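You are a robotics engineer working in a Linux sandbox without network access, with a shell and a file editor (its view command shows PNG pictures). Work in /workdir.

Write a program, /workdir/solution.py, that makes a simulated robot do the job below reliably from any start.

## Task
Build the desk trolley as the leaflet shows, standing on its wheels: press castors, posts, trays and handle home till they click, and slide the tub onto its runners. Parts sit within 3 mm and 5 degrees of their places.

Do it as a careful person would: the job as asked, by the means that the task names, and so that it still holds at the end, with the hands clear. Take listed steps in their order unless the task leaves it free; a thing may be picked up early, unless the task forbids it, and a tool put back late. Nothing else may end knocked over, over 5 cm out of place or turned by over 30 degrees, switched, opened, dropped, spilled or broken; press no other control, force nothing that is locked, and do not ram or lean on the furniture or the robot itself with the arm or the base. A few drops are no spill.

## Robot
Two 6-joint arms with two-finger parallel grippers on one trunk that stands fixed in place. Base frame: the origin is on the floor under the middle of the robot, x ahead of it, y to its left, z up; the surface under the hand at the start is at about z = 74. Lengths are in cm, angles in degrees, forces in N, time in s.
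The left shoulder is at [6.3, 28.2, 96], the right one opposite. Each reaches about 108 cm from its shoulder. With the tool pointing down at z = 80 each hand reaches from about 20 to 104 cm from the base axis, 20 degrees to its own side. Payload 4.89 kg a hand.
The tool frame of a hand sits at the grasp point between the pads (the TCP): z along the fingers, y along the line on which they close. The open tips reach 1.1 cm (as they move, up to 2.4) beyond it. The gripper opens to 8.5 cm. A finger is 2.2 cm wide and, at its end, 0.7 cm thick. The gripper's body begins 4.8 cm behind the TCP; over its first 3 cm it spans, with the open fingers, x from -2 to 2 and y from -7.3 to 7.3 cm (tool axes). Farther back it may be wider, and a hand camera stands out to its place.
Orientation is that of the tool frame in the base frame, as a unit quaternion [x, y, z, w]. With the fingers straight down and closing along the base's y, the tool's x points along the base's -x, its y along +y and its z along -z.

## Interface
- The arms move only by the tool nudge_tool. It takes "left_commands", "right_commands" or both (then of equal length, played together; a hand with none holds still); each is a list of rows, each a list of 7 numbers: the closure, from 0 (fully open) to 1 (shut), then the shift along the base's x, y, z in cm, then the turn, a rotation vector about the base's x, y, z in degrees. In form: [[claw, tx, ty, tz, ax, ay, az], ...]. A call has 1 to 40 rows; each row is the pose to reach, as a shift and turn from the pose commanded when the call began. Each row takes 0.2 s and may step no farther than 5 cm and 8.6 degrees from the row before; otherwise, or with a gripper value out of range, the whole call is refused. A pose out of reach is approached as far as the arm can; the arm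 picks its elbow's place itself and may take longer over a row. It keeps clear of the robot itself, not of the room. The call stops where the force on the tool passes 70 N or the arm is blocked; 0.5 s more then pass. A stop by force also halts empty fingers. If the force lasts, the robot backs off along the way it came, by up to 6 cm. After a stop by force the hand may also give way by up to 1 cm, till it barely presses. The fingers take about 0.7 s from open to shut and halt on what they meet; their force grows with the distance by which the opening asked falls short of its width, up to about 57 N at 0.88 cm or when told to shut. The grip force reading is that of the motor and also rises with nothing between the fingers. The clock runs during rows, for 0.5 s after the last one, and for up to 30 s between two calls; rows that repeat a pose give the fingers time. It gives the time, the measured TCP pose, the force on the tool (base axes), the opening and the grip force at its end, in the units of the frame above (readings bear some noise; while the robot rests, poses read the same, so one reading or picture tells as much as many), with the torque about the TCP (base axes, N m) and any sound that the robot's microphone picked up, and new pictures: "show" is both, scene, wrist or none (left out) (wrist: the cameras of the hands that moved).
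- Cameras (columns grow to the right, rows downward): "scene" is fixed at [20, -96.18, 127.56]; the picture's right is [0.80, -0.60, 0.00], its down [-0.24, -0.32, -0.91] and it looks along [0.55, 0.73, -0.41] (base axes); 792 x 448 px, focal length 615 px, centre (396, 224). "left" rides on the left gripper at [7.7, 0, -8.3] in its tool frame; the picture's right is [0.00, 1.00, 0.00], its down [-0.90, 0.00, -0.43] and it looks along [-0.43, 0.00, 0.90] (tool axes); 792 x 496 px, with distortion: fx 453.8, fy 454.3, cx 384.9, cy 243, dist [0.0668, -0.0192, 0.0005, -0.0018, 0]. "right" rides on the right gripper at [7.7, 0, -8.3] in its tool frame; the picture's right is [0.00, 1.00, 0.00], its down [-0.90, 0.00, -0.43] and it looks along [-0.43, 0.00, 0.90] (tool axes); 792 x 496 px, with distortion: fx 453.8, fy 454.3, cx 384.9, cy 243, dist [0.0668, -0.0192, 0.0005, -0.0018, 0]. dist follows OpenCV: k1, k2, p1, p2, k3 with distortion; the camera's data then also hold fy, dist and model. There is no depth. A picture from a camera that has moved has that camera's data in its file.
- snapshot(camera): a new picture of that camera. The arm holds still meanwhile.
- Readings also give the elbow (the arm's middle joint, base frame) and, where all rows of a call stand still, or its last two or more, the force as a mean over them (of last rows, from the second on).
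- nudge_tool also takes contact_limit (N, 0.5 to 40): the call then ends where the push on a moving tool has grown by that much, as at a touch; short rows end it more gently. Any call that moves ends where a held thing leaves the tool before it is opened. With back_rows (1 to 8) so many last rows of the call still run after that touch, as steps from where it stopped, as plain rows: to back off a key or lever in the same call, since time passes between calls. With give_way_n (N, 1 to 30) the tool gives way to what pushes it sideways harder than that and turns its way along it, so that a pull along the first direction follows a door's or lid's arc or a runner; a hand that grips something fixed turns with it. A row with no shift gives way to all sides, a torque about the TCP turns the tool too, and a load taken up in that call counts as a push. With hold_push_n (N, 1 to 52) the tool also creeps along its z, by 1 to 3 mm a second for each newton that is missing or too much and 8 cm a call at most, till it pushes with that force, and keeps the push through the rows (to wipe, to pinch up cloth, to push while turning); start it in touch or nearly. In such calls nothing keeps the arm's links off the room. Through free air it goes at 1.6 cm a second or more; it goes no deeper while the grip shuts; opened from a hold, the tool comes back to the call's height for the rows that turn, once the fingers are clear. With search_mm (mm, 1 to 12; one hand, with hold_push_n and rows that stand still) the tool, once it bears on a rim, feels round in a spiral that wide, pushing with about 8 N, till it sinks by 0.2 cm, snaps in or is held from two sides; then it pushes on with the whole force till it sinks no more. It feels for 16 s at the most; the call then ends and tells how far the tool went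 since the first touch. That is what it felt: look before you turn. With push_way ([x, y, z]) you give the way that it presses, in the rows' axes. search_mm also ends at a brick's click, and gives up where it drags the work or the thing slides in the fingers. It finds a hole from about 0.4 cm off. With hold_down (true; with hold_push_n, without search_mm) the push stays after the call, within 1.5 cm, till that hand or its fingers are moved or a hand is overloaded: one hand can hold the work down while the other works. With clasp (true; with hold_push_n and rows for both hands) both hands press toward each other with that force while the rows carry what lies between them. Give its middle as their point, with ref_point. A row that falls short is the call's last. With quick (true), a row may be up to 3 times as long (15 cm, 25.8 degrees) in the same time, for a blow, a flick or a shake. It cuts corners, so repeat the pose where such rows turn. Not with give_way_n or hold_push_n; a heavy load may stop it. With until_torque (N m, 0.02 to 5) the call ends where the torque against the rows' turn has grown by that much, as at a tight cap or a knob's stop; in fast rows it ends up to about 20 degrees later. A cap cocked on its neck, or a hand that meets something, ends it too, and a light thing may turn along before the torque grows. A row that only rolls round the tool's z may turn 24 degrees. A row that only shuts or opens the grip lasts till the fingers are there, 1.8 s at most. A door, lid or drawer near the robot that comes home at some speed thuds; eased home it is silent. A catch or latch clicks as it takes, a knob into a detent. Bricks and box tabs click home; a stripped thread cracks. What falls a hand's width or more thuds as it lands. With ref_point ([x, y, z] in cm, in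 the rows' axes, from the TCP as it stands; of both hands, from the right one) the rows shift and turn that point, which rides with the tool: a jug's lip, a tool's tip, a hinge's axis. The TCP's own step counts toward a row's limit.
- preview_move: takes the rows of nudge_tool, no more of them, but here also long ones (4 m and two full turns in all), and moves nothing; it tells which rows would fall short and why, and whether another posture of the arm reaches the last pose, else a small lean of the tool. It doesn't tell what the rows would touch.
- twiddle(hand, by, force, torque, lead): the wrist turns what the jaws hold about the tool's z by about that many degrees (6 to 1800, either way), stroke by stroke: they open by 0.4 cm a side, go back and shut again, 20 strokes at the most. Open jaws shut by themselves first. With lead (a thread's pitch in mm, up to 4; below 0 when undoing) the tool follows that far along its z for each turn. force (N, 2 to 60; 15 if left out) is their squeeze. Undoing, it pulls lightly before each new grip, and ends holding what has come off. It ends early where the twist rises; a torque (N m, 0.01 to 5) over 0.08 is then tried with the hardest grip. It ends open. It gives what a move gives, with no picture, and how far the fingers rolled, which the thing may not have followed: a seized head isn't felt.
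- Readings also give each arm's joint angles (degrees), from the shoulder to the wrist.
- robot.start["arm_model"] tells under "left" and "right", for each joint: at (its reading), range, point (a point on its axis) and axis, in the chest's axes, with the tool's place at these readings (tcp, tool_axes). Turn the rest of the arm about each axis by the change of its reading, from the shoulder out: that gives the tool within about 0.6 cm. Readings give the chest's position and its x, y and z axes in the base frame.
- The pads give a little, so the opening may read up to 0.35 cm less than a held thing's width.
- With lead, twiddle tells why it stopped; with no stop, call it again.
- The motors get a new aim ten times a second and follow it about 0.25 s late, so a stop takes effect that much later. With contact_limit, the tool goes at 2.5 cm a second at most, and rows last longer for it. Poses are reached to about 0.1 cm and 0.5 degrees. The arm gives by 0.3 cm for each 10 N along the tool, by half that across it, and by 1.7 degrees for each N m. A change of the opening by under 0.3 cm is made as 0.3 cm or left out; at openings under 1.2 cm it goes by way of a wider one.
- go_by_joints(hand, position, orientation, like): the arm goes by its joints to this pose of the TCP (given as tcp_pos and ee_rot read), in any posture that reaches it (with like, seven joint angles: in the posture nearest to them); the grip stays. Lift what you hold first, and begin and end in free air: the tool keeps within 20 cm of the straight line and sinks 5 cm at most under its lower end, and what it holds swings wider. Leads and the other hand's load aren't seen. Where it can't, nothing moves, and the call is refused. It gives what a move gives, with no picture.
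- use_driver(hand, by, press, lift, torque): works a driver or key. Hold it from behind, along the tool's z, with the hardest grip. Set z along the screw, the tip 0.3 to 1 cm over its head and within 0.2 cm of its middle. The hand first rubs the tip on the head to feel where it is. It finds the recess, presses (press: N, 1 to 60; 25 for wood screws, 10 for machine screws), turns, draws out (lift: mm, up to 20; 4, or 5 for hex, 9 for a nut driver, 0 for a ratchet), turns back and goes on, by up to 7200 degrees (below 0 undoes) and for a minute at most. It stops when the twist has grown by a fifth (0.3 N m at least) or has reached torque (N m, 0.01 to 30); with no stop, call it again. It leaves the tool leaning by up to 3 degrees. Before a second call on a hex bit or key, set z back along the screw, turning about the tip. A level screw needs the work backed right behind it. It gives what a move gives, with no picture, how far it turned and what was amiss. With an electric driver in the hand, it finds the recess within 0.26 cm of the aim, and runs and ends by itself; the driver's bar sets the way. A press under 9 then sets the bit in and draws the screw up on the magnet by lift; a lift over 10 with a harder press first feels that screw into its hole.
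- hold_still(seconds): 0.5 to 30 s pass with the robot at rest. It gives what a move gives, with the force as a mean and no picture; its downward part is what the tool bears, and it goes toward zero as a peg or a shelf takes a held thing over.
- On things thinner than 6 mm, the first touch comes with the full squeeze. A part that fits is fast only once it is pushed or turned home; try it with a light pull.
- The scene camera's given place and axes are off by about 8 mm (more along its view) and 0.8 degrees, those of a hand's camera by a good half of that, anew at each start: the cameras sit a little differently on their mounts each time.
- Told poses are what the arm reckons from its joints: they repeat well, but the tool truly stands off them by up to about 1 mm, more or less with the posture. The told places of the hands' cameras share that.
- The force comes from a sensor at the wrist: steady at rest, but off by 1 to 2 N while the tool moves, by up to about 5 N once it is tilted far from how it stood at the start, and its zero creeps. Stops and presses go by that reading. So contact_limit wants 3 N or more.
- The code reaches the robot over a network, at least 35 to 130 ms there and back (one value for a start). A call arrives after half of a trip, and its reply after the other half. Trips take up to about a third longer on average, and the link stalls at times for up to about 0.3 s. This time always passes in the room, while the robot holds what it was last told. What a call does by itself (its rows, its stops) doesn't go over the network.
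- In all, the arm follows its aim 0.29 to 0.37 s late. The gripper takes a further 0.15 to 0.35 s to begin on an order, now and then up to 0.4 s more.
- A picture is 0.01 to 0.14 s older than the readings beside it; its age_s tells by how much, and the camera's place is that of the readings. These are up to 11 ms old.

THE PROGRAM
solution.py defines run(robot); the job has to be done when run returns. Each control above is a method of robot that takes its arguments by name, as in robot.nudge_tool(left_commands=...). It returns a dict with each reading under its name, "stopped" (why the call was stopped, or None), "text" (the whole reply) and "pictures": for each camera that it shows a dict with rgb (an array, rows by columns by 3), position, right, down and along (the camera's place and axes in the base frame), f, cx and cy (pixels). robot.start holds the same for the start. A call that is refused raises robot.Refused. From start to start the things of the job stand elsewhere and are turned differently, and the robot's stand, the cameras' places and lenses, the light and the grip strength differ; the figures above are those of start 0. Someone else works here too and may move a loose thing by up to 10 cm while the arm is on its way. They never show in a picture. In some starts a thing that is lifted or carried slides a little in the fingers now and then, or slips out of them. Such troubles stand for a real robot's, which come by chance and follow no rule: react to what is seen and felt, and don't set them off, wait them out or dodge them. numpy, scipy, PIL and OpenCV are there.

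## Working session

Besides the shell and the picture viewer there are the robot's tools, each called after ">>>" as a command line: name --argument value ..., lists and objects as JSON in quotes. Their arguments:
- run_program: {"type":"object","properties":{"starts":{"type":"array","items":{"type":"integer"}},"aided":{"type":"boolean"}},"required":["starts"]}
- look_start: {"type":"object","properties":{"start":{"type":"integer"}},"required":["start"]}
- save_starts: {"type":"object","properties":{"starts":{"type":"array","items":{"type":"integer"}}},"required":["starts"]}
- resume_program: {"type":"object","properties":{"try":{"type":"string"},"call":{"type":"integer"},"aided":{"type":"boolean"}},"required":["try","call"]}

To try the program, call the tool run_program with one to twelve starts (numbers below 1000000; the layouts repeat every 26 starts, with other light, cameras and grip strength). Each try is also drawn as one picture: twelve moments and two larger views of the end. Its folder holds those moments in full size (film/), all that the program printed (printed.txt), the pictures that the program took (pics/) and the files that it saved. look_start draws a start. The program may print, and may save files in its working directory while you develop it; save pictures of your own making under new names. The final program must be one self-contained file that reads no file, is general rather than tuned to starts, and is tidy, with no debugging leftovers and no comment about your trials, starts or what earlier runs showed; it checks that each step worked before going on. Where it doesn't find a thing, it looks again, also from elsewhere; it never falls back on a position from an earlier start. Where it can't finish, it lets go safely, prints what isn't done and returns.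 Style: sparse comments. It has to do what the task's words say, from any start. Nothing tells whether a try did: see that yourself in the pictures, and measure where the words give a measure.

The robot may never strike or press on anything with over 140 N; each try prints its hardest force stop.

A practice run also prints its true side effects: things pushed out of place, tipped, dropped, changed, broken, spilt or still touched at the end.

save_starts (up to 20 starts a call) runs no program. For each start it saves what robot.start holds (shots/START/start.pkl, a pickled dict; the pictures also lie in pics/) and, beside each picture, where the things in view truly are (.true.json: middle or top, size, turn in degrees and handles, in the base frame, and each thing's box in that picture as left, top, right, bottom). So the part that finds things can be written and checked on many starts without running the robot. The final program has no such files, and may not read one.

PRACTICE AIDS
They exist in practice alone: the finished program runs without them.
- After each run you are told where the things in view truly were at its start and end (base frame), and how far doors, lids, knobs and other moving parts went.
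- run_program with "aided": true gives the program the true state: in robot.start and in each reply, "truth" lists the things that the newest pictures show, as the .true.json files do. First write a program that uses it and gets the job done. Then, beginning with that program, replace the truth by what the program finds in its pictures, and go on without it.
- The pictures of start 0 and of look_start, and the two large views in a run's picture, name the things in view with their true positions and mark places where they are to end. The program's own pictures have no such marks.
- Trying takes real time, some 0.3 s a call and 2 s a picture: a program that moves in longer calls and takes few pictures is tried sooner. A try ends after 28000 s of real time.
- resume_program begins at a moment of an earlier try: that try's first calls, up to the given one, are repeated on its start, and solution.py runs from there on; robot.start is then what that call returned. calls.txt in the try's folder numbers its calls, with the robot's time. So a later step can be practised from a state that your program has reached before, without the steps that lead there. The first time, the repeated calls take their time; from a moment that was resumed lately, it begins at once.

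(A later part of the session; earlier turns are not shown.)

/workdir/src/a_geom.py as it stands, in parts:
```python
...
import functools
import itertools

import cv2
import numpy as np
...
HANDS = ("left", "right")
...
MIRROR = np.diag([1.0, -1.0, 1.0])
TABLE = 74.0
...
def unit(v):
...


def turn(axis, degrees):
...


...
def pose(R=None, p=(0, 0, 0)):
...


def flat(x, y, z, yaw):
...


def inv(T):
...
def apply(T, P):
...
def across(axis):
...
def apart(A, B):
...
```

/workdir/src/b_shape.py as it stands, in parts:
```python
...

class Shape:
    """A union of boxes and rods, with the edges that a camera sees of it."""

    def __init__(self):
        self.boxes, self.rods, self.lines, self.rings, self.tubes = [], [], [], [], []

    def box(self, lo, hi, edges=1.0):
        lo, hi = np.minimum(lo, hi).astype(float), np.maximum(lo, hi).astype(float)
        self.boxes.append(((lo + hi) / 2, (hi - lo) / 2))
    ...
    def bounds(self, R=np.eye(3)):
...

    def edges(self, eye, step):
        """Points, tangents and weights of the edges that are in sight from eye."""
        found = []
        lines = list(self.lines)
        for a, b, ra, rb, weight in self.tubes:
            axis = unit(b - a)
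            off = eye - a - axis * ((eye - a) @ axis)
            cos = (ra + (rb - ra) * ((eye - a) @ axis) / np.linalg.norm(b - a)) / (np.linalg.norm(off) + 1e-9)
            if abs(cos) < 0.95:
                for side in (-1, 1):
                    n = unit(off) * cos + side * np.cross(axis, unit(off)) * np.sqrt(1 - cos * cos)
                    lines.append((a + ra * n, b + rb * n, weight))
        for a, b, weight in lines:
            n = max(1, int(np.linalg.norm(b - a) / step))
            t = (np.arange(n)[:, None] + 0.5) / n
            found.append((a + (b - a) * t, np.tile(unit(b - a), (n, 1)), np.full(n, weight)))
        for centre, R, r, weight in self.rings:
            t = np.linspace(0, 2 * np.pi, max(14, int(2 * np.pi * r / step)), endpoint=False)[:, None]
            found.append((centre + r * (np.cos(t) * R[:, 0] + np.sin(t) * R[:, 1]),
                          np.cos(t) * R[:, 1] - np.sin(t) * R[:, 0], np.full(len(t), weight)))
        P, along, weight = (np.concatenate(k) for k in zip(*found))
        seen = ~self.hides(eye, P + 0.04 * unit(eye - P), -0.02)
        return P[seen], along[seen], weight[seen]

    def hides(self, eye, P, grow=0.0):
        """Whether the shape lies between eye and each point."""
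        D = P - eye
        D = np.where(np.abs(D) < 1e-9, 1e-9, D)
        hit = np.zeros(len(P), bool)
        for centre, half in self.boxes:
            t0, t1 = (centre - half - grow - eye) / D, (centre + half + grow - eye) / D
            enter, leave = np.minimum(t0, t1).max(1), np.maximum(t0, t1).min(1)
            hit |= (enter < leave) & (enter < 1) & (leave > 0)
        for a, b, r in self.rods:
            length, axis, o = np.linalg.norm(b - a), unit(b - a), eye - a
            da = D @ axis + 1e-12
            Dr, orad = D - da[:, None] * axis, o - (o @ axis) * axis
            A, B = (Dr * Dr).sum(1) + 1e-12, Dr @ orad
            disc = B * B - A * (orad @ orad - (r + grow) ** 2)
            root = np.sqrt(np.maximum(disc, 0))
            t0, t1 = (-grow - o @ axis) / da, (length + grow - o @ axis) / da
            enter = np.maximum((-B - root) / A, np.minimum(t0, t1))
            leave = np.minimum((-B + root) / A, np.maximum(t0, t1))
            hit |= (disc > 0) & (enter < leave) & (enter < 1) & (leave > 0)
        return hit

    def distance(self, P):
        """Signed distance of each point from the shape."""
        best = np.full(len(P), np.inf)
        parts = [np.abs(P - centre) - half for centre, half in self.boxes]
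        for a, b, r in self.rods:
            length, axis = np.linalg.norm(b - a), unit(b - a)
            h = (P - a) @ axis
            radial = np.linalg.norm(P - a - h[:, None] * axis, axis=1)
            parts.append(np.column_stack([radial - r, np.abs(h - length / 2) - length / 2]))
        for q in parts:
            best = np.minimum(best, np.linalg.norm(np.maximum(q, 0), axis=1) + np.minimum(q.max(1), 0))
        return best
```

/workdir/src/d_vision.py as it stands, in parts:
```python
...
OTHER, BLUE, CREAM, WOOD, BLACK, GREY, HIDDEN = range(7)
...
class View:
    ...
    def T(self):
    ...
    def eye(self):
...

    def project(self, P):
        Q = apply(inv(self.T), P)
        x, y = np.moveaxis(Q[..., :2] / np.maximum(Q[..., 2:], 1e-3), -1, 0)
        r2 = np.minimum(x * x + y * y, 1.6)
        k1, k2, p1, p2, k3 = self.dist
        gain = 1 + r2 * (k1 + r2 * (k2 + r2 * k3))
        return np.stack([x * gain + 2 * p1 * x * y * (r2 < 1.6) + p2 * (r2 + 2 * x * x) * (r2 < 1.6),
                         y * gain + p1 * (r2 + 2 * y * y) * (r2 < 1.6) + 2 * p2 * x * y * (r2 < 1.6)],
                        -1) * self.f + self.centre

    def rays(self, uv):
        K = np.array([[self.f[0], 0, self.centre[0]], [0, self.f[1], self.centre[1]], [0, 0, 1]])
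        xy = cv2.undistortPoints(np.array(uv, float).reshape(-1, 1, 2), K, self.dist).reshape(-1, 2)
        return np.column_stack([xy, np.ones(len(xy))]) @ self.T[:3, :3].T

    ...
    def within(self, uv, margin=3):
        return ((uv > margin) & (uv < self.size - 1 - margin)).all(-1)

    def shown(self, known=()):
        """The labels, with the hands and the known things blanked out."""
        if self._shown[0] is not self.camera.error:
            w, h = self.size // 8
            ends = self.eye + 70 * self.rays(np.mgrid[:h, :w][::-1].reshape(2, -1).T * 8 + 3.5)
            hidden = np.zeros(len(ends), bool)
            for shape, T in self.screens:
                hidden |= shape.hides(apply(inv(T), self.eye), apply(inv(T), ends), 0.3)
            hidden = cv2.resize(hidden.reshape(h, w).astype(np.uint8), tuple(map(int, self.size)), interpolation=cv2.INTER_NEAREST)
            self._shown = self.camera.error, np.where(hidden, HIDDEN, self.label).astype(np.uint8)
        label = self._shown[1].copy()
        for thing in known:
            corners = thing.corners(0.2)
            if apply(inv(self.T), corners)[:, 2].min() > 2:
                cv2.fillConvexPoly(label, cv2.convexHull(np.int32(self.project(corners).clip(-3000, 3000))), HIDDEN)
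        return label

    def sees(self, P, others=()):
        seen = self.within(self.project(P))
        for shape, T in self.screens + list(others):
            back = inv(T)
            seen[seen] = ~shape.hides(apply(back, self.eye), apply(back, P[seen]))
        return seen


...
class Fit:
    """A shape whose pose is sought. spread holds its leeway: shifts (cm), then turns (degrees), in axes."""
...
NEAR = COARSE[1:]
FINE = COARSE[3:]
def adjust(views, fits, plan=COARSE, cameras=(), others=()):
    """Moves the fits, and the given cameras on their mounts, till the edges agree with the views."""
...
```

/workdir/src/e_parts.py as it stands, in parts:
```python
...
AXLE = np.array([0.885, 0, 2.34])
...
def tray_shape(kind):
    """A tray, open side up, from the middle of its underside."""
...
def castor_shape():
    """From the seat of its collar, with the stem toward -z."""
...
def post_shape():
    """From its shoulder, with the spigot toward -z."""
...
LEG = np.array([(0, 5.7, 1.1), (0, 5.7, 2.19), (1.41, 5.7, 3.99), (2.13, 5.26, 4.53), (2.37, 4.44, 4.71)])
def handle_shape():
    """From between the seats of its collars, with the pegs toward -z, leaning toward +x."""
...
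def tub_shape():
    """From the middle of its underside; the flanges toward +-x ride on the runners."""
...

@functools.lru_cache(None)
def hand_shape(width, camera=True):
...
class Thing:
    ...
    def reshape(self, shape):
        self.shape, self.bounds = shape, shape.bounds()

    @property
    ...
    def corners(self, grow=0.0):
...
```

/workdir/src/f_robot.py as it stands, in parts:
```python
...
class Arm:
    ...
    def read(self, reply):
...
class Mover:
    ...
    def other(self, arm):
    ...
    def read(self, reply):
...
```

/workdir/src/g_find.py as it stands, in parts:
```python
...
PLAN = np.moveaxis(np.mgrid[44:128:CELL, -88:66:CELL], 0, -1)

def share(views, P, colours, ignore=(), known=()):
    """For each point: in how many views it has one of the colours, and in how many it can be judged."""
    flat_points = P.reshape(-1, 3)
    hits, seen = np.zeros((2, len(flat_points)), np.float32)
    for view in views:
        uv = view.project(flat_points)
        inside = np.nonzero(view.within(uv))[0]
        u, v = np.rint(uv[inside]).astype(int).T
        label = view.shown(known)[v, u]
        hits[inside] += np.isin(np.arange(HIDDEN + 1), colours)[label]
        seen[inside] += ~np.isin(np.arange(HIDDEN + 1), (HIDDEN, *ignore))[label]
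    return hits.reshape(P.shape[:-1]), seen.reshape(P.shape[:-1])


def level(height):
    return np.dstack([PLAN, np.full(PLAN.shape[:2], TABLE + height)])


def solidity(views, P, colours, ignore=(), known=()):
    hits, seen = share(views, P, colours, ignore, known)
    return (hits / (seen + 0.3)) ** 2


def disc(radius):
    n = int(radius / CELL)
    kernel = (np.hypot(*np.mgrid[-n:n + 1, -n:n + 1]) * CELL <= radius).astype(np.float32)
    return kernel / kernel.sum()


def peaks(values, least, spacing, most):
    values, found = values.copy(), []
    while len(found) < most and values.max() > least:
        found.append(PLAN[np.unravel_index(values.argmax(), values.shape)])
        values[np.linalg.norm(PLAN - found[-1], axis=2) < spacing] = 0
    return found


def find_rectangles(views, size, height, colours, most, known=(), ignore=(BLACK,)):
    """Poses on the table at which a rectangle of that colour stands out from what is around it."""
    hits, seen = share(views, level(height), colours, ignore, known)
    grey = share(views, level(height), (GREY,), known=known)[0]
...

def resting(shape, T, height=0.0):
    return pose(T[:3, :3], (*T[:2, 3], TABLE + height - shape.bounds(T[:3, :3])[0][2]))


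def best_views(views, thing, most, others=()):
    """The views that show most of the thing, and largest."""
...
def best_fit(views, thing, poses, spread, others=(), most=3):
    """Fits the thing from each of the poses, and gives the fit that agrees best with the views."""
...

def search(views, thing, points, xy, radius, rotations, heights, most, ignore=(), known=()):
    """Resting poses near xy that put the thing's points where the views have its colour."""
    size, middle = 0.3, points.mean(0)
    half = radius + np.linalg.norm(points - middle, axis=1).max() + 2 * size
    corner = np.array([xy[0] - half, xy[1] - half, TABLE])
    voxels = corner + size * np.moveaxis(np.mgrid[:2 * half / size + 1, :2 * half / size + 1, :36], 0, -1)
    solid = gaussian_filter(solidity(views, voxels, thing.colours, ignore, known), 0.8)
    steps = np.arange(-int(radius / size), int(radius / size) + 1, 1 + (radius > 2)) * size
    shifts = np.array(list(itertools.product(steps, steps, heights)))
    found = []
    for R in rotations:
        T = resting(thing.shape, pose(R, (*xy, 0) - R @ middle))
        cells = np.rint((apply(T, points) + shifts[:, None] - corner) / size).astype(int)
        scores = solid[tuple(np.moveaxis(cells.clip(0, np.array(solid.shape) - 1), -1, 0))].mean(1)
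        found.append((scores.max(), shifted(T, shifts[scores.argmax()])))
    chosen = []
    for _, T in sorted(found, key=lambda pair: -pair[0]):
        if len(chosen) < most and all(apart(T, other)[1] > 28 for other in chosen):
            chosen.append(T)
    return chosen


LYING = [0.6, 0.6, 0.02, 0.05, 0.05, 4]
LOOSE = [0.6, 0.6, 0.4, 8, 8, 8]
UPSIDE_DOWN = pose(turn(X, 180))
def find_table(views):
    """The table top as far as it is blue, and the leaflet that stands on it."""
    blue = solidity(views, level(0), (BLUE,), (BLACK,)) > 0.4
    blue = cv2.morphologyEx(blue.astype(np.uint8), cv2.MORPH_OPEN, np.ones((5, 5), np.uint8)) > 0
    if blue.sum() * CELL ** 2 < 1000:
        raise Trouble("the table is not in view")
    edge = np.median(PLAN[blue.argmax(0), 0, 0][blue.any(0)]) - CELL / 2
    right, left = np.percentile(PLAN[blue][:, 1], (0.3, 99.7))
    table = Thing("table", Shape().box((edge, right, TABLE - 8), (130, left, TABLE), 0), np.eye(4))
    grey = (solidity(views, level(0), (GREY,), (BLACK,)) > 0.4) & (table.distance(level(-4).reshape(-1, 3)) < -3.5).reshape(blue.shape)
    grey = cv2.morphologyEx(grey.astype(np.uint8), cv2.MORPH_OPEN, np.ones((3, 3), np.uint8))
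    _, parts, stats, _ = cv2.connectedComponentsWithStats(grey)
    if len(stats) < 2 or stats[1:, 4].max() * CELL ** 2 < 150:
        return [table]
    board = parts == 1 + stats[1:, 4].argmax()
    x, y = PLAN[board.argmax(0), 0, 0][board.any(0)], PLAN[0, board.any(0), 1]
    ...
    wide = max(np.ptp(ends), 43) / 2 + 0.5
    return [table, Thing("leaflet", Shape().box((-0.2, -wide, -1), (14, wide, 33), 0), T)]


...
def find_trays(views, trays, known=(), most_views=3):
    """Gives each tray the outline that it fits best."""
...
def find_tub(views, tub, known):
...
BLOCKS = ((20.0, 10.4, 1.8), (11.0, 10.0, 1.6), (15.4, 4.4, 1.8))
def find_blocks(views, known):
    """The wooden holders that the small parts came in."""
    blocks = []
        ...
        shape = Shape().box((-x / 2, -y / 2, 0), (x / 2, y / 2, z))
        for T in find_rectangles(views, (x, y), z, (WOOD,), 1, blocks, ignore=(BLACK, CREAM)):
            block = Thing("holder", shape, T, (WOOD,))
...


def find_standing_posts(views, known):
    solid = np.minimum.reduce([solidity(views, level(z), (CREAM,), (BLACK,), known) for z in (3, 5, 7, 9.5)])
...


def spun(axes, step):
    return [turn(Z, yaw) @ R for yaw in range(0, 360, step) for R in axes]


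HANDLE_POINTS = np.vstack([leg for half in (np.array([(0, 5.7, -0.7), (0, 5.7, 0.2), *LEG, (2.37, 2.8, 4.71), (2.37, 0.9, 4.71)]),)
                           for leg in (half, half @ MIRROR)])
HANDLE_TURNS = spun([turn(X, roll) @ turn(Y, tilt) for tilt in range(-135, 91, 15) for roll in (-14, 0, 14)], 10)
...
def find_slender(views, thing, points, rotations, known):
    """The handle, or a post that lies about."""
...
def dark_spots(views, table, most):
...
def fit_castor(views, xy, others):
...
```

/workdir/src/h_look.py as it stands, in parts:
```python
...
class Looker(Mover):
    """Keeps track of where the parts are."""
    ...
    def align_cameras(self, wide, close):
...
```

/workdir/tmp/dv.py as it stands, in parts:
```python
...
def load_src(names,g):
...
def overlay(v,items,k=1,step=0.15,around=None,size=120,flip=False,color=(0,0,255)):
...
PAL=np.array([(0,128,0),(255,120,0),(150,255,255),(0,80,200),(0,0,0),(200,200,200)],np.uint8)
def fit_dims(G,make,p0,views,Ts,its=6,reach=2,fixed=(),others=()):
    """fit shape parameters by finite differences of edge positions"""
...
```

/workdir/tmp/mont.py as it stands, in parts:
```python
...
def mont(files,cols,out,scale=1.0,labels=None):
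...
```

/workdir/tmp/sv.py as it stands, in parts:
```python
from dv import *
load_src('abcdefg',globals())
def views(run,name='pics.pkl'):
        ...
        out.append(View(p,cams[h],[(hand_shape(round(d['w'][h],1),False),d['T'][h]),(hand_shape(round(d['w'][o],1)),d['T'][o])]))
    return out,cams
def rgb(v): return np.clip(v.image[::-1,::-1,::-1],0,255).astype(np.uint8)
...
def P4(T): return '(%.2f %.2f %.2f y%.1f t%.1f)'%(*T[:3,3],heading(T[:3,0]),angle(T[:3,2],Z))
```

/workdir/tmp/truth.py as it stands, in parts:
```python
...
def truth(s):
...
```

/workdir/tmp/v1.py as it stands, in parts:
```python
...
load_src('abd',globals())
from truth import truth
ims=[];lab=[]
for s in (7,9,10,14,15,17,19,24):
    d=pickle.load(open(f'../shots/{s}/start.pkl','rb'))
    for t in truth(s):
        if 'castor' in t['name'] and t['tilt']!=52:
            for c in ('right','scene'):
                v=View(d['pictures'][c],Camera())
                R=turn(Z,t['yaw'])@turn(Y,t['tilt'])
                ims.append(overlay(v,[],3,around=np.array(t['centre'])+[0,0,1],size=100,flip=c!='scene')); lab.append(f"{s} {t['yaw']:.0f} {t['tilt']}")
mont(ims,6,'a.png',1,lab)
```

```bash
cd /workdir/tmp && python3 - <<'EOF'
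s=open('sv.py').read()
s=s.replace("load_src('abcdefg'","load_src('abcdefgh'")
s=s.replace("    return out,cams","        cams[h].error=d.get('err',np.eye(4)); out[-1].tools=d['T']; out[-1].hand=h\n    return out,cams")
s+='''
from truth import truth
def stock(run):
    vs,c=views(run); m=Looker.__new__(Looker)
    m.base,m.shelf,m.top=m.trays=[Thing(k,tray_shape(k)) for k in ('base','shelf','top')]
    m.arms=[Arm(h) for h in HANDS]
    for a in m.arms: a.camera=c[a.name]; a.camera.error=np.eye(4)
    for t,f in zip(m.trays,find_trays(vs[:12],m.trays,most_views=1)): t.T=f.T
    m.align_cameras(vs[:12],vs[12:26]); return m,vs[:26]
def tr(s,name): return [(t['centre'],t['yaw'],t['tilt']) for t in truth(s) if name in t['name']]
'''
open('sv.py','w').write(s)
EOF
cat > t4.py <<'EOF'
from sv import *
ims=[]
for s in (0,2,3):
    t=time.time(); m,vs=stock(f'032_start{s}'); T=lambda: round(time.time()-t,1); print('==',s,T())
    fx=find_table(vs); print([(f.bounds,P4(f.T)) for f in fx],T())
    known=list(m.trays); tub=Thing('tub',tub_shape()); f=find_tub(vs,tub,known); tub.T=f.T; print('tub',P4(f.T),f.score,T()); known.append(tub)
    bl=find_blocks(vs,known); print([P4(b.T) for b in bl],T())
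    ps=find_standing_posts(vs,known); print([(p.T[:2,3].round(2).tolist(),round(p.score,2)) for p in ps],T()); known+=ps
    h=Thing('handle',handle_shape()); f=find_slender(vs,h,HANDLE_POINTS,HANDLE_TURNS,known+fx[1:]); h.T=f.T; print('handle',P4(f.T),f.score,tr(s,'handle'),T())
    cs=[]
    for xy in dark_spots(vs,fx[0],5):
        f=fit_castor(vs,xy,[k.body for k in known]); print('  castor',xy,P4(f.T),round(f.score,2),T()); cs.append((f.shape,f.T))
    print(tr(s,'castor'))
    for k in (0,1,7): ims.append(overlay(vs[k],[k.body for k in known+bl+[h]]+cs,1,0.15,flip=True))
mont(ims,3,'a.png',0.85)
EOF
python3 t4.py
```

```text
== 0 8.0
[((array([ 59.4, -71.6,  66. ]), array([130. ,  48.4,  74. ])), '(0.00 0.00 0.00 y0.0 t0.0)'), ((array([ -0.2, -22. ,  -1. ]), array([14., 22., 33.])), '(94.38 -4.20 74.00 y-5.1 t28.0)')] 8.8
tub (68.07 -46.75 74.01 y89.5 t0.0) 0.7981003848966689 10.2
['(66.81 25.69 74.01 y87.9 t0.0)', '(69.41 -31.02 74.01 y179.8 t0.0)', '(74.42 8.15 74.00 y-4.2 t0.0)'] 13.6
[([69.05, 18.05], np.float64(0.8)), ([63.66, 18.25], np.float64(0.79)), ([64.23, 33.21], np.float64(0.78)), ([69.61, 33.0], np.float64(0.78)), ([69.24, 23.03], np.float64(0.75)), ([64.04, 28.21], np.float64(0.75)), ([69.42, 28.01], np.float64(0.74)), ([63.85, 23.22], np.float64(0.74)), ([93.54, -15.81], np.float64(0.33))] 17.2
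handle (94.59 -19.60 76.57 y19.3 t46.3) 0.2689532721962325 [([74.6, 7.1, 78.3], -94.0, 2)] 31.5
  castor [ 82. -32.] (83.91 -33.14 75.01 y143.8 t48.2) 0.73 34.5
  castor [ 71.6 -18.4] (69.05 -17.88 74.98 y-5.2 t51.0) 0.81 36.1
  castor [ 68.  -23.6] (65.78 -22.80 75.00 y-7.2 t49.4) 0.75 37.6
  castor [ 64.8 -18.4] (63.69 -16.49 75.03 y-47.5 t53.2) 0.71 39.1
  castor [104.4 -26.8] (106.06 -27.35 77.71 y-151.7 t64.2) 0.23 40.4
[([65.5, -22.8, 74.7], -5.0, 52), ([68.9, -17.8, 74.7], -5.0, 52), ([84.4, -33.4, 74.7], 143.0, 52), ([63.6, -16.3, 74.7], -46.0, 52)]
== 2 10.1
[((array([ 64.6, -82. ,  66. ]), array([130. ,  38.4,  74. ])), '(0.00 0.00 0.00 y0.0 t0.0)'), ((array([ -0.2, -22. ,  -1. ]), array([14., 22., 33.])), '(113.24 -17.40 74.00 y-1.5 t28.0)')] 11.3
tub (73.94 -60.89 74.01 y110.6 t0.0) 0.8679768620522913 13.1
['(73.18 12.92 74.02 y84.9 t0.0)', '(74.50 -42.84 74.01 y-0.1 t0.0)', '(77.11 -4.51 74.00 y-2.9 t0.0)'] 17.3
[([70.51, 15.66], np.float64(0.83)), ([70.07, 10.69], np.float64(0.83)), ([75.88, 15.19], np.float64(0.83)), ([69.64, 5.7], np.float64(0.83)), ([70.95, 20.64], np.float64(0.81)), ([76.32, 20.16], np.float64(0.81)), ([74.97, 5.22], np.float64(0.8)), ([75.42, 10.2], np.float64(0.77))] 19.7
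handle (119.38 -35.41 76.60 y50.6 t134.4) 0.6164408685406247 [([79.9, -4.2, 76.0], 110.0, 53)] 25.7
  castor [ 86.  -43.6] (85.71 -45.28 75.21 y91.6 t51.5) 0.62 29.0
  castor [ 71.2 -18. ] (72.46 -16.41 74.78 y-116.8 t49.6) 0.63 30.6
  castor [ 70.4 -30. ] (68.78 -31.51 74.99 y47.5 t51.5) 0.77 32.2
  castor [ 97.6 -23.2] (99.11 -23.43 75.06 y173.3 t54.5) 0.75 33.7
  castor [ 94.8 -23.2] (97.97 -22.60 76.10 y-98.6 t86.5) 0.45 35.3
[([85.5, -45.8, 74.7], 86.0, 52), ([72.9, -15.9, 74.7], -122.0, 52), ([68.6, -31.7, 74.7], 49.0, 52)]
== 3 10.0
[((array([ 59.4, -66.4,  66. ]), array([130. ,  53.6,  74. ])), '(0.00 0.00 0.00 y0.0 t0.0)'), ((array([ -0.2, -22. ,  -1. ]), array([14., 22., 33.])), '(104.04 -7.60 74.00 y0.1 t28.0)')] 11.2
tub (69.90 -49.85 74.00 y83.7 t0.0) 0.8489807823802098 13.0
['(68.63 31.19 74.02 y83.6 t0.0)', '(69.57 -27.89 74.01 y-179.8 t0.0)', '(71.90 10.93 74.03 y0.1 t0.0)'] 17.3
[([71.4, 33.32], np.float64(0.75)), ([70.31, 23.41], np.float64(0.74)), ([64.93, 24.0], np.float64(0.73)), ([71.94, 38.27], np.float64(0.72)), ([65.51, 28.97], np.float64(0.67)), ([70.85, 28.36], np.float64(0.65)), ([66.07, 33.93], np.float64(0.63)), ([66.66, 39.13], np.float64(0.53)), ([104.21, -20.09], np.float64(0.3))] 21.8
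handle (127.99 39.34 77.95 y-164.0 t31.4) 0.20098771772274826 [([95.2, 1.0, 75.7], 163.0, 131)] 37.4
  castor [ 94.4 -27.2] (94.44 -25.12 74.97 y-104.8 t53.2) 0.82 40.1
  castor [ 71.6 -18.4] (69.71 -17.82 74.89 y-12.9 t52.6) 0.64 41.4
  castor [ 76.  -24.8] (75.78 -26.70 76.45 y148.1 t66.6) 0.43 42.7
  castor [61.6 -4.4] (63.19 -5.78 75.14 y139.1 t49.6) 0.69 44.0
  castor [ 76.4 -27.6] (75.34 -27.60 75.91 y0.1 t75.0) 0.44 45.2
[([63.5, -6.1, 74.7], 136.0, 52), ([69.2, -17.7, 74.7], -13.0, 52), ([94.4, -25.0, 74.7], -105.0, 52)]
```

View /workdir/tmp/a.png

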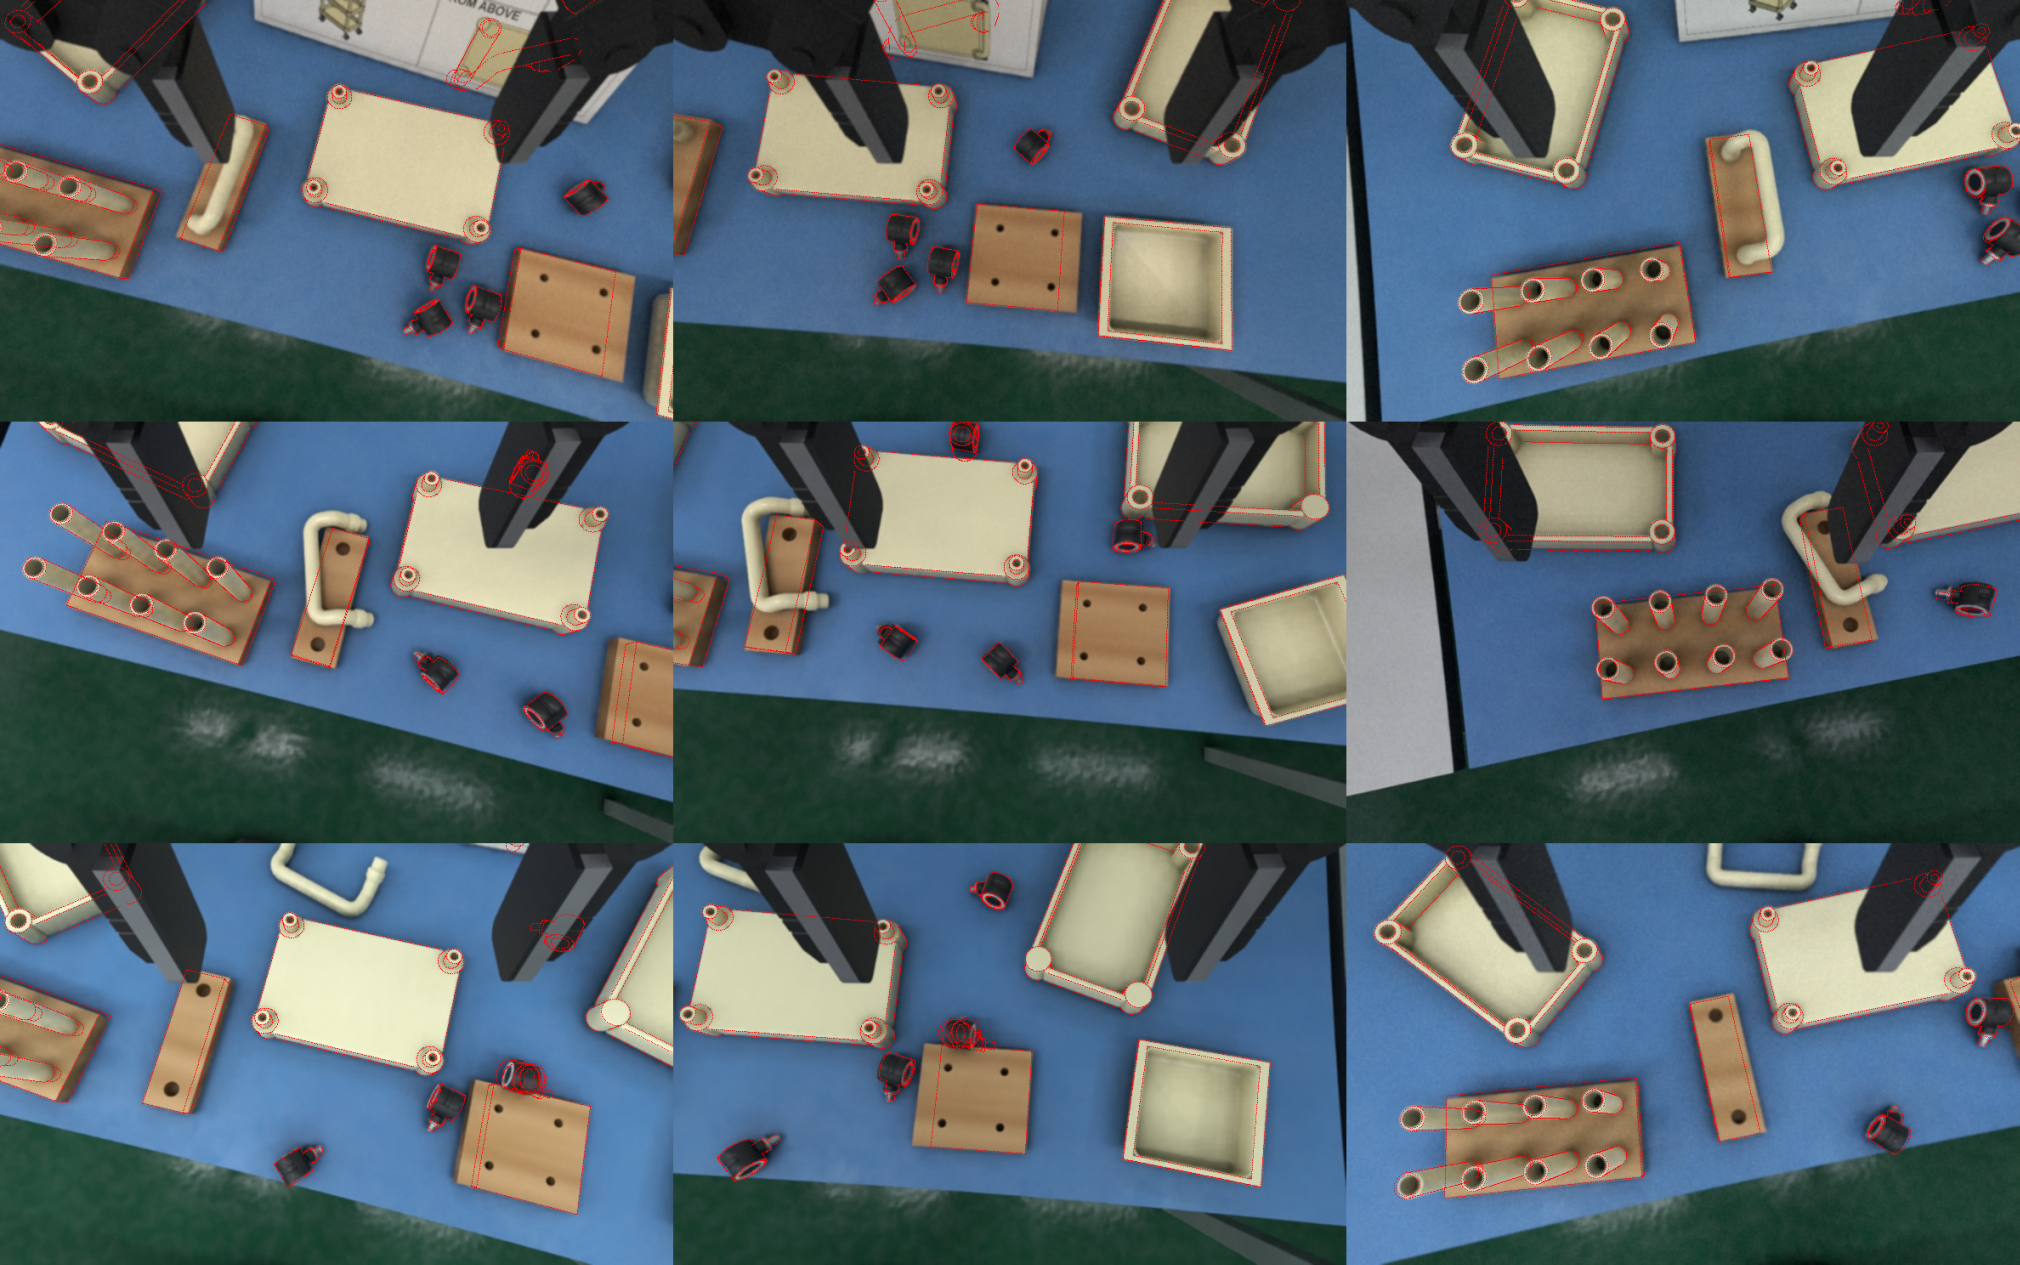

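```bash
cd /workdir && python3 - <<'EOF'
s=open('src/d_vision.py').read()
a=s.index('    def shown(self'); b=s.index('    def sees(')
s=s[:a]+'''    def shown(self):
        """The labels, with the hands blanked out."""
        if self._shown[0] is not self.camera.error:
            w, h = self.size // 8
            ends = self.eye + 70 * self.rays(np.mgrid[:h, :w][::-1].reshape(2, -1).T * 8 + 3.5)
            hidden = np.zeros(len(ends), bool)
            for shape, T in self.screens:
                hidden |= shape.hides(apply(inv(T), self.eye), apply(inv(T), ends), 0.3)
            hidden = np.kron(hidden.reshape(h, w), np.ones((8, 8), bool))
            label = self.label.copy()
            label[:8 * h, :8 * w][hidden] = HIDDEN
            self._shown = self.camera.error, label
        return self._shown[1]

'''+s[b:]
a=s.index('    def project(self'); b=s.index('    def rays(')
s=s[:a]+'''    def project(self, P):
        back = inv(self.T).astype(P.dtype)
        x, y, depth = back[:3, :3] @ P.T + back[:3, 3:]
        depth = np.maximum(depth, 1e-3)
        x, y = (x / depth).clip(-1.5, 1.5), (y / depth).clip(-1.5, 1.5)
        r2 = x * x + y * y
        (k1, k2, p1, p2, k3), (fx, fy), (cx, cy) = self.dist.tolist(), self.f.tolist(), self.centre.tolist()
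        near = np.minimum(r2, 1.6)
        gain = 1 + near * (k1 + near * (k2 + near * k3)) + 2 * p1 * y + 2 * p2 * x
        return np.column_stack([(x * gain + p2 * r2) * fx + cx, (y * gain + p1 * r2) * fy + cy])

'''+s[b:]
s=s.replace('''        return ((uv > margin) & (uv < self.size - 1 - margin)).all(-1)''','''        u, v = uv.T
        return (u > margin) & (v > margin) & (u < self.size[0] - 1 - margin) & (v < self.size[1] - 1 - margin)''')
open('src/d_vision.py','w').write(s)

s=open('src/b_shape.py').read()
a=s.index('    def hides(self'); b=s.index('    def distance(')
s=s[:a]+'''    def hides(self, eye, P, grow=0.0):
        """Whether the shape lies between eye and each point."""
        D = np.ascontiguousarray((P - eye).T) + 1e-9
        hit = np.zeros(len(P), bool)
        for centre, half in self.boxes:
            t0, t1 = (centre - half - grow - eye)[:, None] / D, (centre + half + grow - eye)[:, None] / D
            enter, leave = np.minimum(t0, t1).max(0), np.maximum(t0, t1).min(0)
            hit |= (enter < leave) & (enter < 1) & (leave > 0)
        squares = (D * D).sum(0)
        for a, b, r in self.rods:
            length, o = math.dist(a, b), eye - a
            axis = (b - a) / length
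            da, oa = axis @ D + 1e-12, o @ axis
            A, B = squares - da * da + 1e-9, o @ D - oa * da
            disc = B * B - A * (o @ o - oa * oa - (r + grow) ** 2)
            near = np.nonzero(disc > 0)[0]
            if len(near):
                A, B, da, root = A[near], B[near], da[near], np.sqrt(disc[near])
                t0, t1 = (-grow - oa) / da, (length + grow - oa) / da
                enter = np.maximum((-B - root) / A, np.minimum(t0, t1))
                leave = np.minimum((-B + root) / A, np.maximum(t0, t1))
                hit[near] |= (enter < leave) & (enter < 1) & (leave > 0)
        return hit

'''+s[b:]
a=s.index('    def edges(self'); b=s.index('    def hides(')
s=s[:a]+'''    def edges(self, eye, step):
        """Points, tangents and weights of the edges that are in sight from eye."""
        found = []
        lines = [np.array(k) for k in zip(*self.lines)] or [np.zeros((0, 3)), np.zeros((0, 3)), np.zeros(0)]
        if self.tubes:
            a, b, ra, rb, weight = (np.array(k) for k in zip(*self.tubes))
            axis = unit(b - a)
            up = ((eye - a) * axis).sum(1)
            off = eye - a - axis * up[:, None]
            cos = ((ra + (rb - ra) * up / np.linalg.norm(b - a, axis=1)) / (np.linalg.norm(off, axis=1) + 1e-9))[:, None]
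            for side in (-1, 1):
                n = unit(off) * cos + side * np.cross(axis, unit(off)) * np.sqrt(np.maximum(1 - cos * cos, 0))
                new = a + ra[:, None] * n, b + rb[:, None] * n, weight
                lines = [np.concatenate([old, k[np.abs(cos[:, 0]) < 0.95]]) for old, k in zip(lines, new)]
        a, b, weight = lines
        k, t = portions(np.maximum(1, np.linalg.norm(b - a, axis=1) / step))
        found.append((a[k] + (b - a)[k] * t, unit(b - a)[k], weight[k]))
        if self.rings:
            centre, R, r, weight = (np.array(k) for k in zip(*self.rings))
            k, t = portions(np.maximum(14, 2 * np.pi * r / step))
            cos, sin = np.cos(2 * np.pi * t), np.sin(2 * np.pi * t)
            found.append((centre[k] + r[k, None] * (cos * R[k, :, 0] + sin * R[k, :, 1]),
                          cos * R[k, :, 1] - sin * R[k, :, 0], weight[k]))
        P, along, weight = (np.concatenate(k) for k in zip(*found))
        seen = ~self.hides(eye, P + 0.04 * unit(eye - P), -0.02)
        return P[seen], along[seen], weight[seen]

'''+s[b:]
s=s.replace('''class Shape:''','''def portions(counts):
    """For items cut into so many pieces: each piece's item, and its middle from 0 to 1."""
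    counts = counts.astype(int)
    k = np.repeat(np.arange(len(counts)), counts)
    return k, ((np.arange(len(k)) - (np.cumsum(counts) - counts)[k] + 0.5) / counts[k])[:, None]


class Shape:''')
open('src/b_shape.py','w').write(s)
s=open('src/a_geom.py').read().replace('import itertools\n','import itertools\nimport math\n'); open('src/a_geom.py','w').write(s)

s=open('src/e_parts.py').read()
s=s.replace("self.shape, self.bounds = shape, shape.bounds()","self.shape, self.bounds = shape, shape.bounds()\n        self.crate = Shape().box(*self.bounds, 0)")
open('src/e_parts.py','w').write(s)

s=open('src/g_find.py').read()
a=s.index('def share('); b=s.index('def disc(')
s=s[:a]+'''def share(views, P, colours, ignore=(), known=()):
    """For each point: in how many views it has one of the colours, and in how many it can be judged."""
    points = P.reshape(-1, 3).astype(np.float32)
    hits, seen = np.zeros((2, len(points)), np.float32)
    among = lambda kinds: np.isin(np.arange(HIDDEN + 1), kinds)
    for view in views:
        uv = view.project(points)
        inside = np.nonzero(view.within(uv))[0]
        u, v = np.rint(uv[inside]).astype(int).T
        label = view.shown()[v, u]
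        for thing in known:
            outline = view.project(thing.corners(0.2))
            lo, hi = outline.min(0), outline.max(0)
            k = np.nonzero(among(thing.colours)[label] & (u > lo[0]) & (u < hi[0]) & (v > lo[1]) & (v < hi[1]))[0]
            if len(k):
                eye, Q = apply(inv(thing.T), view.eye), apply(inv(thing.T), points[inside[k]])
                depth = np.where(among(colours)[label[k]], 3, 1)[:, None]
                label[k[thing.crate.hides(eye, eye + depth * (Q - eye), 0.2)]] = HIDDEN
        hits[inside] += among(colours)[label]
        seen[inside] += ~among((HIDDEN, *ignore))[label]
    return hits.reshape(P.shape[:-1]), seen.reshape(P.shape[:-1])


def level(height):
    return np.dstack([PLAN, np.full(PLAN.shape[:2], TABLE + height)])


def solidity(views, P, colours, ignore=(), known=()):
    hits, seen = share(views, P, colours, ignore, known)
    return (hits / (seen + 0.4)) ** 2


def open_table(fixed):
    """The cells of the plan where a loose part can be."""
    points = level(0).reshape(-1, 3)
    free = fixed[0].distance(points - 4 * Z) < -0.5
    for thing in fixed[1:]:
        if thing.name == "leaflet":
            free &= thing.distance(points + Z) > 0.3
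            free &= (np.abs(apply(inv(thing.T), points)[:, 1]) > thing.bounds[1][1]) | (points[:, 0] < thing.T[0, 3] + 3)
    return free.reshape(PLAN.shape[:2])


'''+s[b:]
a=s.index('def search('); b=s.index('LYING =')
s=s[:a]+'''def search(views, thing, points, xy, radius, rotations, heights, most, known):
    """Resting poses near xy that put the thing's points where the views have its colour."""
    size, middle = 0.3, points.mean(0)
    half = radius + np.linalg.norm(points - middle, axis=1).max() + 2 * size
    corner = np.array([xy[0] - half, xy[1] - half, TABLE])
    turned = (points - middle) @ rotations.transpose(0, 2, 1)
    lift = np.array([-lowest(thing.shape, R) + R[2] @ middle for R in rotations])
    turned[:, :, 2] += lift[:, None]
    count = np.ceil(np.array([2 * half, 2 * half, turned[:, :, 2].max() + max(heights)]) / size).astype(int) + 2
    voxels = corner + size * np.moveaxis(np.indices(count), 0, -1)
    views = sorted(views, key=lambda view: -view.sees(voxels[::9, ::9, 4].reshape(-1, 3)).mean())[:7]
    solid = gaussian_filter(solidity(views, voxels, thing.colours, (), known), 0.8).ravel()
    steps = np.arange(-int(radius / size), int(radius / size) + 1, 1 + (radius > 2))
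    shifts = np.array(list(itertools.product(steps, steps, np.rint(np.array(heights) / size).astype(int))))
    strides = np.array([count[1] * count[2], count[2], 1])
    found = []
    for R, up, cells in zip(rotations, lift, np.rint((turned + (half, half, 0)) / size).astype(int) @ strides):
        scores = solid[cells + (shifts @ strides)[:, None]].sum(1)
        found.append((scores.max(), pose(R, (*xy, TABLE + up) + size * shifts[scores.argmax()] - R @ middle)))
    chosen = []
    for _, T in sorted(found, key=lambda pair: -pair[0])[:150]:
        if len(chosen) < most and all(apart(T, other)[1] > 28 for other in chosen):
            chosen.append(T)
    return chosen


'''+s[b:]
s=s.replace('''def resting(shape, T, height=0.0):
    return pose(T[:3, :3], (*T[:2, 3], TABLE + height - shape.bounds(T[:3, :3])[0][2]))''','''@functools.lru_cache(4096)
def depth_along(shape, up):
    return shape.bounds(across(up).T)[0][2]


def lowest(shape, R):
    return depth_along(shape, tuple(R[2].round(3)))


def resting(shape, T, height=0.0):
    return pose(T[:3, :3], (*T[:2, 3], TABLE + height - lowest(shape, T[:3, :3])))''')
s=s.replace("    return [turn(Z, yaw) @ R for yaw in range(0, 360, step) for R in axes]","    return np.array([turn(Z, yaw) @ R for yaw in range(0, 360, step) for R in axes])")
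s=s.replace('''    table = Thing("table", Shape().box((edge, right, TABLE - 8), (130, left, TABLE), 0), np.eye(4))''','''    back = np.percentile(PLAN[blue][:, 0], 99)
    table = Thing("table", Shape().box((edge, right, TABLE - 8), (back, left, TABLE), 0), np.eye(4), ())''')
s=s.replace('''(14, wide, 33), 0), T)]''','''(14, wide, 33), 0), T, (GREY, CREAM, BLACK))]''')
a=s.index('def find_standing_posts(')
s=s[:a]+'''def find_standing_posts(views, known, free):
    solid = np.minimum.reduce([solidity(views, level(z), (CREAM,), (BLACK,), known) for z in (3.5, 6.5, 9.5)])
    solid = free * solid * (1.2 - solidity(views, level(12), (CREAM,)))
    fits = []
    for xy in peaks(cv2.filter2D(solid, -1, disc(0.9)), 0.25, 2.2, 12):
        post = Thing("post", post_shape(), flat(*xy, TABLE + BLOCKS[0][2], 0))
        fits.append(best_fit(views, post, [post.T], UPRIGHT, [thing.body for thing in known], 4))
    found = []
    for fit in sorted(fits, key=lambda fit: -fit.score):
        if fit.score > 0.4 and all(apart(fit.T, other.T)[0] > 2.5 for other in found):
            found.append(Thing("post", post_shape(), fit.T))
    return found


def spun(axes, step):
    return np.array([turn(Z, yaw) @ R for yaw in range(0, 360, step) for R in axes])


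HALF_HANDLE = np.array([(0, 5.7, -0.7), (0, 5.7, 0.2), *LEG, (2.37, 2.8, 4.71), (2.37, 0.9, 4.71)])
SEARCHES = {
    "handle": (np.vstack([HALF_HANDLE, HALF_HANDLE @ MIRROR]),
               spun([turn(X, roll) @ turn(Y, tilt) for tilt in range(-135, 91, 15) for roll in (-14, 0, 14)], 10)),
    "post": (np.arange(-0.7, 8.3, 0.8)[:, None] * Z, spun([turn(Y, tilt) for tilt in (70, 90, 110)], 10)),
    "castor": (np.array([AXLE + side * Y + turn(Y, a) @ (1.2 * X) for side in (-1.1, 1.1) for a in range(0, 360, 45)]
                        + [z * Z for z in (-0.9, -0.6, -0.3, 0, 0.3, 0.7)] * 2),
               spun([turn(Y, 52.3)] + [turn(X, tilt) for tilt in (-90, -66, 66, 90)], 15))}


def fit_loose(views, thing, xy, radius, known):
    """The pose of a small part that lies near xy, on the table or on something low."""
    points, rotations = SEARCHES[thing.name]
    poses = search(views, thing, points, xy, radius, rotations, (0, 0.9, 1.7, 2.6), 5, known)
    return best_fit(views, thing, poses, LOOSE, [other.body for other in known], 4)


def find_slender(views, thing, known, free):
    """The handle, or a post that lies about."""
    solid = free * np.maximum.reduce([solidity(views, level(z), (CREAM,), (), known) for z in (0.9, 2.2, 3.6, 6.3)])
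    fits = []
    for xy in peaks(cv2.filter2D((solid > 0.4) * solid, -1, disc(6)), 0.03, 8, 3):
        fits.append(fit_loose(views, thing, xy, 3.6, known))
        if fits[-1].score > 0.55:
            break
    return max(fits, key=lambda fit: fit.score, default=None)


def find_castors(views, known, free, most):
    solid = [solidity(views, level(z), (BLACK, GREY), (), known) for z in (1.6, 3.3, 4.3)]
    solid = free * np.maximum.reduce([cv2.filter2D(k, -1, disc(1.3)) for k in solid])
    found = []
    for xy in peaks(solid, 0.2, 2.6, most + 3):
        if len(found) < most and all(math.dist(xy, apply(other.T, AXLE)[:2]) > 2.2 for other in found):
            castor = Thing("castor", castor_shape(), colours=(BLACK, GREY))
            fit = fit_loose(views, castor, xy, 1.3, known)
            castor.T = fit.T
            if fit.score > 0.4 and all(math.dist(apply(fit.T, AXLE), apply(other.T, AXLE)) > 2.3 for other in found):
                found.append(castor)
    return found
'''
s=s.replace("LOOSE = [","UPRIGHT = [0.4, 0.4, 0.02, 0.05, 0.05, 0.01]\nLOOSE = [")
s=s.replace('''1, blocks, ignore=(BLACK, CREAM)):''','''1, blocks, (BLACK, CREAM)):''')
open('src/g_find.py','w').write(s)
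s=open('src/e_parts.py').read()
for n in ('castor','post','handle','tub'): s=s.replace(f'def {n}_shape()',f'@functools.cache\ndef {n}_shape()')
s=s.replace('@functools.lru_cache(None)','@functools.cache')
open('src/e_parts.py','w').write(s)
EOF
cd tmp; cat > t5.py <<'EOF'
from sv import *
def blk(x=1,y=1,z=1): return Shape().box((-x/2,-y/2,0),(x/2,y/2,z))
for s,L in ((3,[((68.63,31.19,83.6),(20,10.4,1.8)),((69.57,-27.2,0),(11,11.4,1.6)),((71.9,10.8,0),(15.4,4.9,1.8))]),(0,[((66.81,25.69,87.9),(20,10.4,1.8)),((69.41,-31.7,0),(11,11.4,1.6)),((74.42,7.9,-4.2),(15.4,4.9,1.8))])):
    t=time.time(); m,vs=stock(f'032_start{s}'); print(time.time()-t)
    for (x,y,w),d in L:
        p=dict(zip('xyz',d)); f=Fit(blk(**p),flat(x,y,74,w),[.6,.6,.001,.01,.01,3],(WOOD,)); V=best_views(vs,Thing('b',f.shape,f.T),9)
        for it in range(5):
            adjust(V,[f],NEAR if it==0 else FINE); p=fit_dims(globals(),blk,p,V,[f.T],2,(6,4,3,2,2)[it]); f.shape=blk(**p)
        print({k:round(float(v),2) for k,v in p.items()},P4(f.T),f.score)
EOF
python3 t5.py
```

```text
5.972588062286377
{'x': 19.95, 'y': 10.45, 'z': 1.79} (68.65 31.19 74.00 y83.6 t0.0) 0.7141726096961432
{'x': 11.05, 'y': 11.55, 'z': 1.6} (69.58 -27.12 74.00 y0.0 t0.0) 0.5871492005430465
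{'x': 15.42, 'y': 5.0, 'z': 1.85} (72.12 10.63 74.00 y0.0 t0.0) 0.7927211888057597
6.6796698570251465
{'x': 19.94, 'y': 10.43, 'z': 1.8} (66.81 25.67 74.00 y87.9 t0.0) 0.8055425358671879
{'x': 11.08, 'y': 11.38, 'z': 1.58} (69.39 -31.75 74.00 y-0.1 t0.0) 0.7038365665553493
{'x': 15.62, 'y': 4.94, 'z': 1.81} (74.55 8.39 74.00 y-4.3 t0.0) 0.74656234614692
```

```bash
cd /workdir && sed -i 's/^BLOCKS = .*/BLOCKS = ((20.0, 10.4, 1.8), (11.5, 11.1, 1.6), (15.5, 5.0, 1.8))/' src/g_find.py && cd tmp && cat > t4.py <<'EOF'
from sv import *
ims=[]
for s in (0,2,3):
    t=time.time(); m,vs=stock(f'032_start{s}'); T=lambda: round(time.time()-t,1); print('==',s,T()); w=vs[:12]
    fx=find_table(w); free=open_table(fx); print([(f.bounds[1],P4(f.T)) for f in fx],T())
    known=list(m.trays)+fx[1:]; tub=Thing('tub',tub_shape()); f=find_tub(w,tub,known); tub.T=f.T; print('tub',P4(f.T),f.score,T()); known.append(tub)
    ps=find_standing_posts(w,known,free); print(len(ps),T()); known+=ps
    bl=find_blocks(w,known); print([P4(b.T) for b in bl],T()); known+=bl
    h=Thing('handle',handle_shape()); f=find_slender(vs,h,known,free); h.T=f.T; print('handle',P4(f.T),f.score,tr(s,'handle'),T()); known.append(h)
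    cs=find_castors(vs,known,free,4); print([P4(c.T) for c in cs],T())
    print(tr(s,'castor'))
    for k in (1,3,7): ims.append(overlay(vs[k],[k.body for k in known+cs if k.name!='leaflet'],1,0.15,flip=True))
mont(ims,3,'a.png',0.85)
EOF
python3 t4.py
```

```text
== 0 5.8
[(array([127.2,  48.4,  74. ]), '(0.00 0.00 0.00 y0.0 t0.0)'), (array([14., 22., 33.]), '(110.03 -8.60 74.00 y-4.8 t28.0)')] 6.0
tub (68.06 -46.75 74.01 y89.5 t0.0) 0.8495822622384845 7.1
7 8.8
['(66.80 25.69 74.01 y87.9 t0.0)', '(69.38 -31.74 74.00 y90.0 t0.0)', '(74.49 8.37 74.03 y175.9 t0.0)'] 10.9
handle (74.56 8.33 76.06 y-94.1 t0.2) 0.7985250136323584 [([74.6, 7.1, 78.3], -94.0, 2)] 15.9
[] 24.3
[([65.5, -22.8, 74.7], -5.0, 52), ([68.9, -17.8, 74.7], -5.0, 52), ([84.4, -33.4, 74.7], 143.0, 52), ([63.6, -16.3, 74.7], -46.0, 52)]
== 2 6.3
[(array([127.2,  38.4,  74. ]), '(0.00 0.00 0.00 y0.0 t0.0)'), (array([14., 22., 33.]), '(113.13 -17.40 74.00 y-1.5 t28.0)')] 6.5
tub (73.94 -60.89 74.01 y110.6 t0.0) 0.8817992979781527 7.4
8 8.6
['(73.17 12.91 74.01 y85.0 t0.0)', '(74.54 -41.77 74.00 y89.9 t0.0)', '(77.05 -4.50 74.01 y-0.0 t0.0)'] 10.8
handle (80.75 -6.77 75.58 y109.8 t50.9) 0.8443007568007456 [([79.9, -4.2, 76.0], 110.0, 53)] 13.6
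['(85.56 -45.49 75.04 y86.0 t52.2)', '(72.65 -16.22 75.01 y-120.5 t51.8)', '(68.77 -31.44 75.04 y48.8 t51.8)', '(98.98 -23.45 74.92 y173.3 t49.9)'] 18.5
[([85.5, -45.8, 74.7], 86.0, 52), ([72.9, -15.9, 74.7], -122.0, 52), ([68.6, -31.7, 74.7], 49.0, 52)]
== 3 5.0
[(array([127.2,  53.6,  74. ]), '(0.00 0.00 0.00 y0.0 t0.0)'), (array([14., 22., 33.]), '(103.95 -7.60 74.00 y0.4 t28.0)')] 5.2
tub (69.90 -49.85 74.00 y83.7 t0.0) 0.888772862058582 6.1
8 7.1
['(68.63 31.19 74.01 y83.6 t0.0)', '(69.58 -27.12 74.00 y90.1 t0.0)', '(71.96 10.61 74.03 y0.0 t0.0)'] 9.6
handle (97.80 0.41 76.58 y163.5 t134.3) 0.7899266111113964 [([95.2, 1.0, 75.7], 163.0, 131)] 14.3
['(94.45 -25.14 74.94 y-104.9 t52.5)', '(69.71 -17.83 74.88 y-12.8 t52.6)', '(75.44 -27.41 75.90 y4.1 t71.9)', '(63.17 -5.80 75.13 y138.9 t51.1)'] 20.7
[([63.5, -6.1, 74.7], 136.0, 52), ([69.2, -17.7, 74.7], -13.0, 52), ([94.4, -25.0, 74.7], -105.0, 52)]
```

```bash
cd /workdir/tmp && cat > t6.py <<'EOF'
from sv import *
ims=[]
for s in (0,3):
    m,vs=stock(f'032_start{s}'); w=vs[:12]
    g=lambda a: cv2.cvtColor((np.clip(a,0,1)*255).astype(np.uint8)[::-1,::-1].copy(),cv2.COLOR_GRAY2BGR)
    ims+=[g(solidity(w,level(0),(BLUE,),(BLACK,))),g(solidity(w,level(0),(GREY,),(BLACK,))),g(solidity(vs,level(1.6),(BLACK,GREY),(),m.trays)),g(solidity(w,level(9.5),(CREAM,),(BLACK,),m.trays))]
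    if s==0: mont([rgb(v) for v in vs[2:6]+vs[9:11]]+[np.vstack([PAL,[[255,0,255]]]).astype(np.uint8)[v.shown()][::-1,::-1] for v in vs[2:6]+vs[9:11]],6,'b.png',0.39)
mont(ims,4,'c.png',1.2); mont(['b.png','c.png'],1,'a.png')
EOF
python3 t6.py
```

```text
(no output)
```

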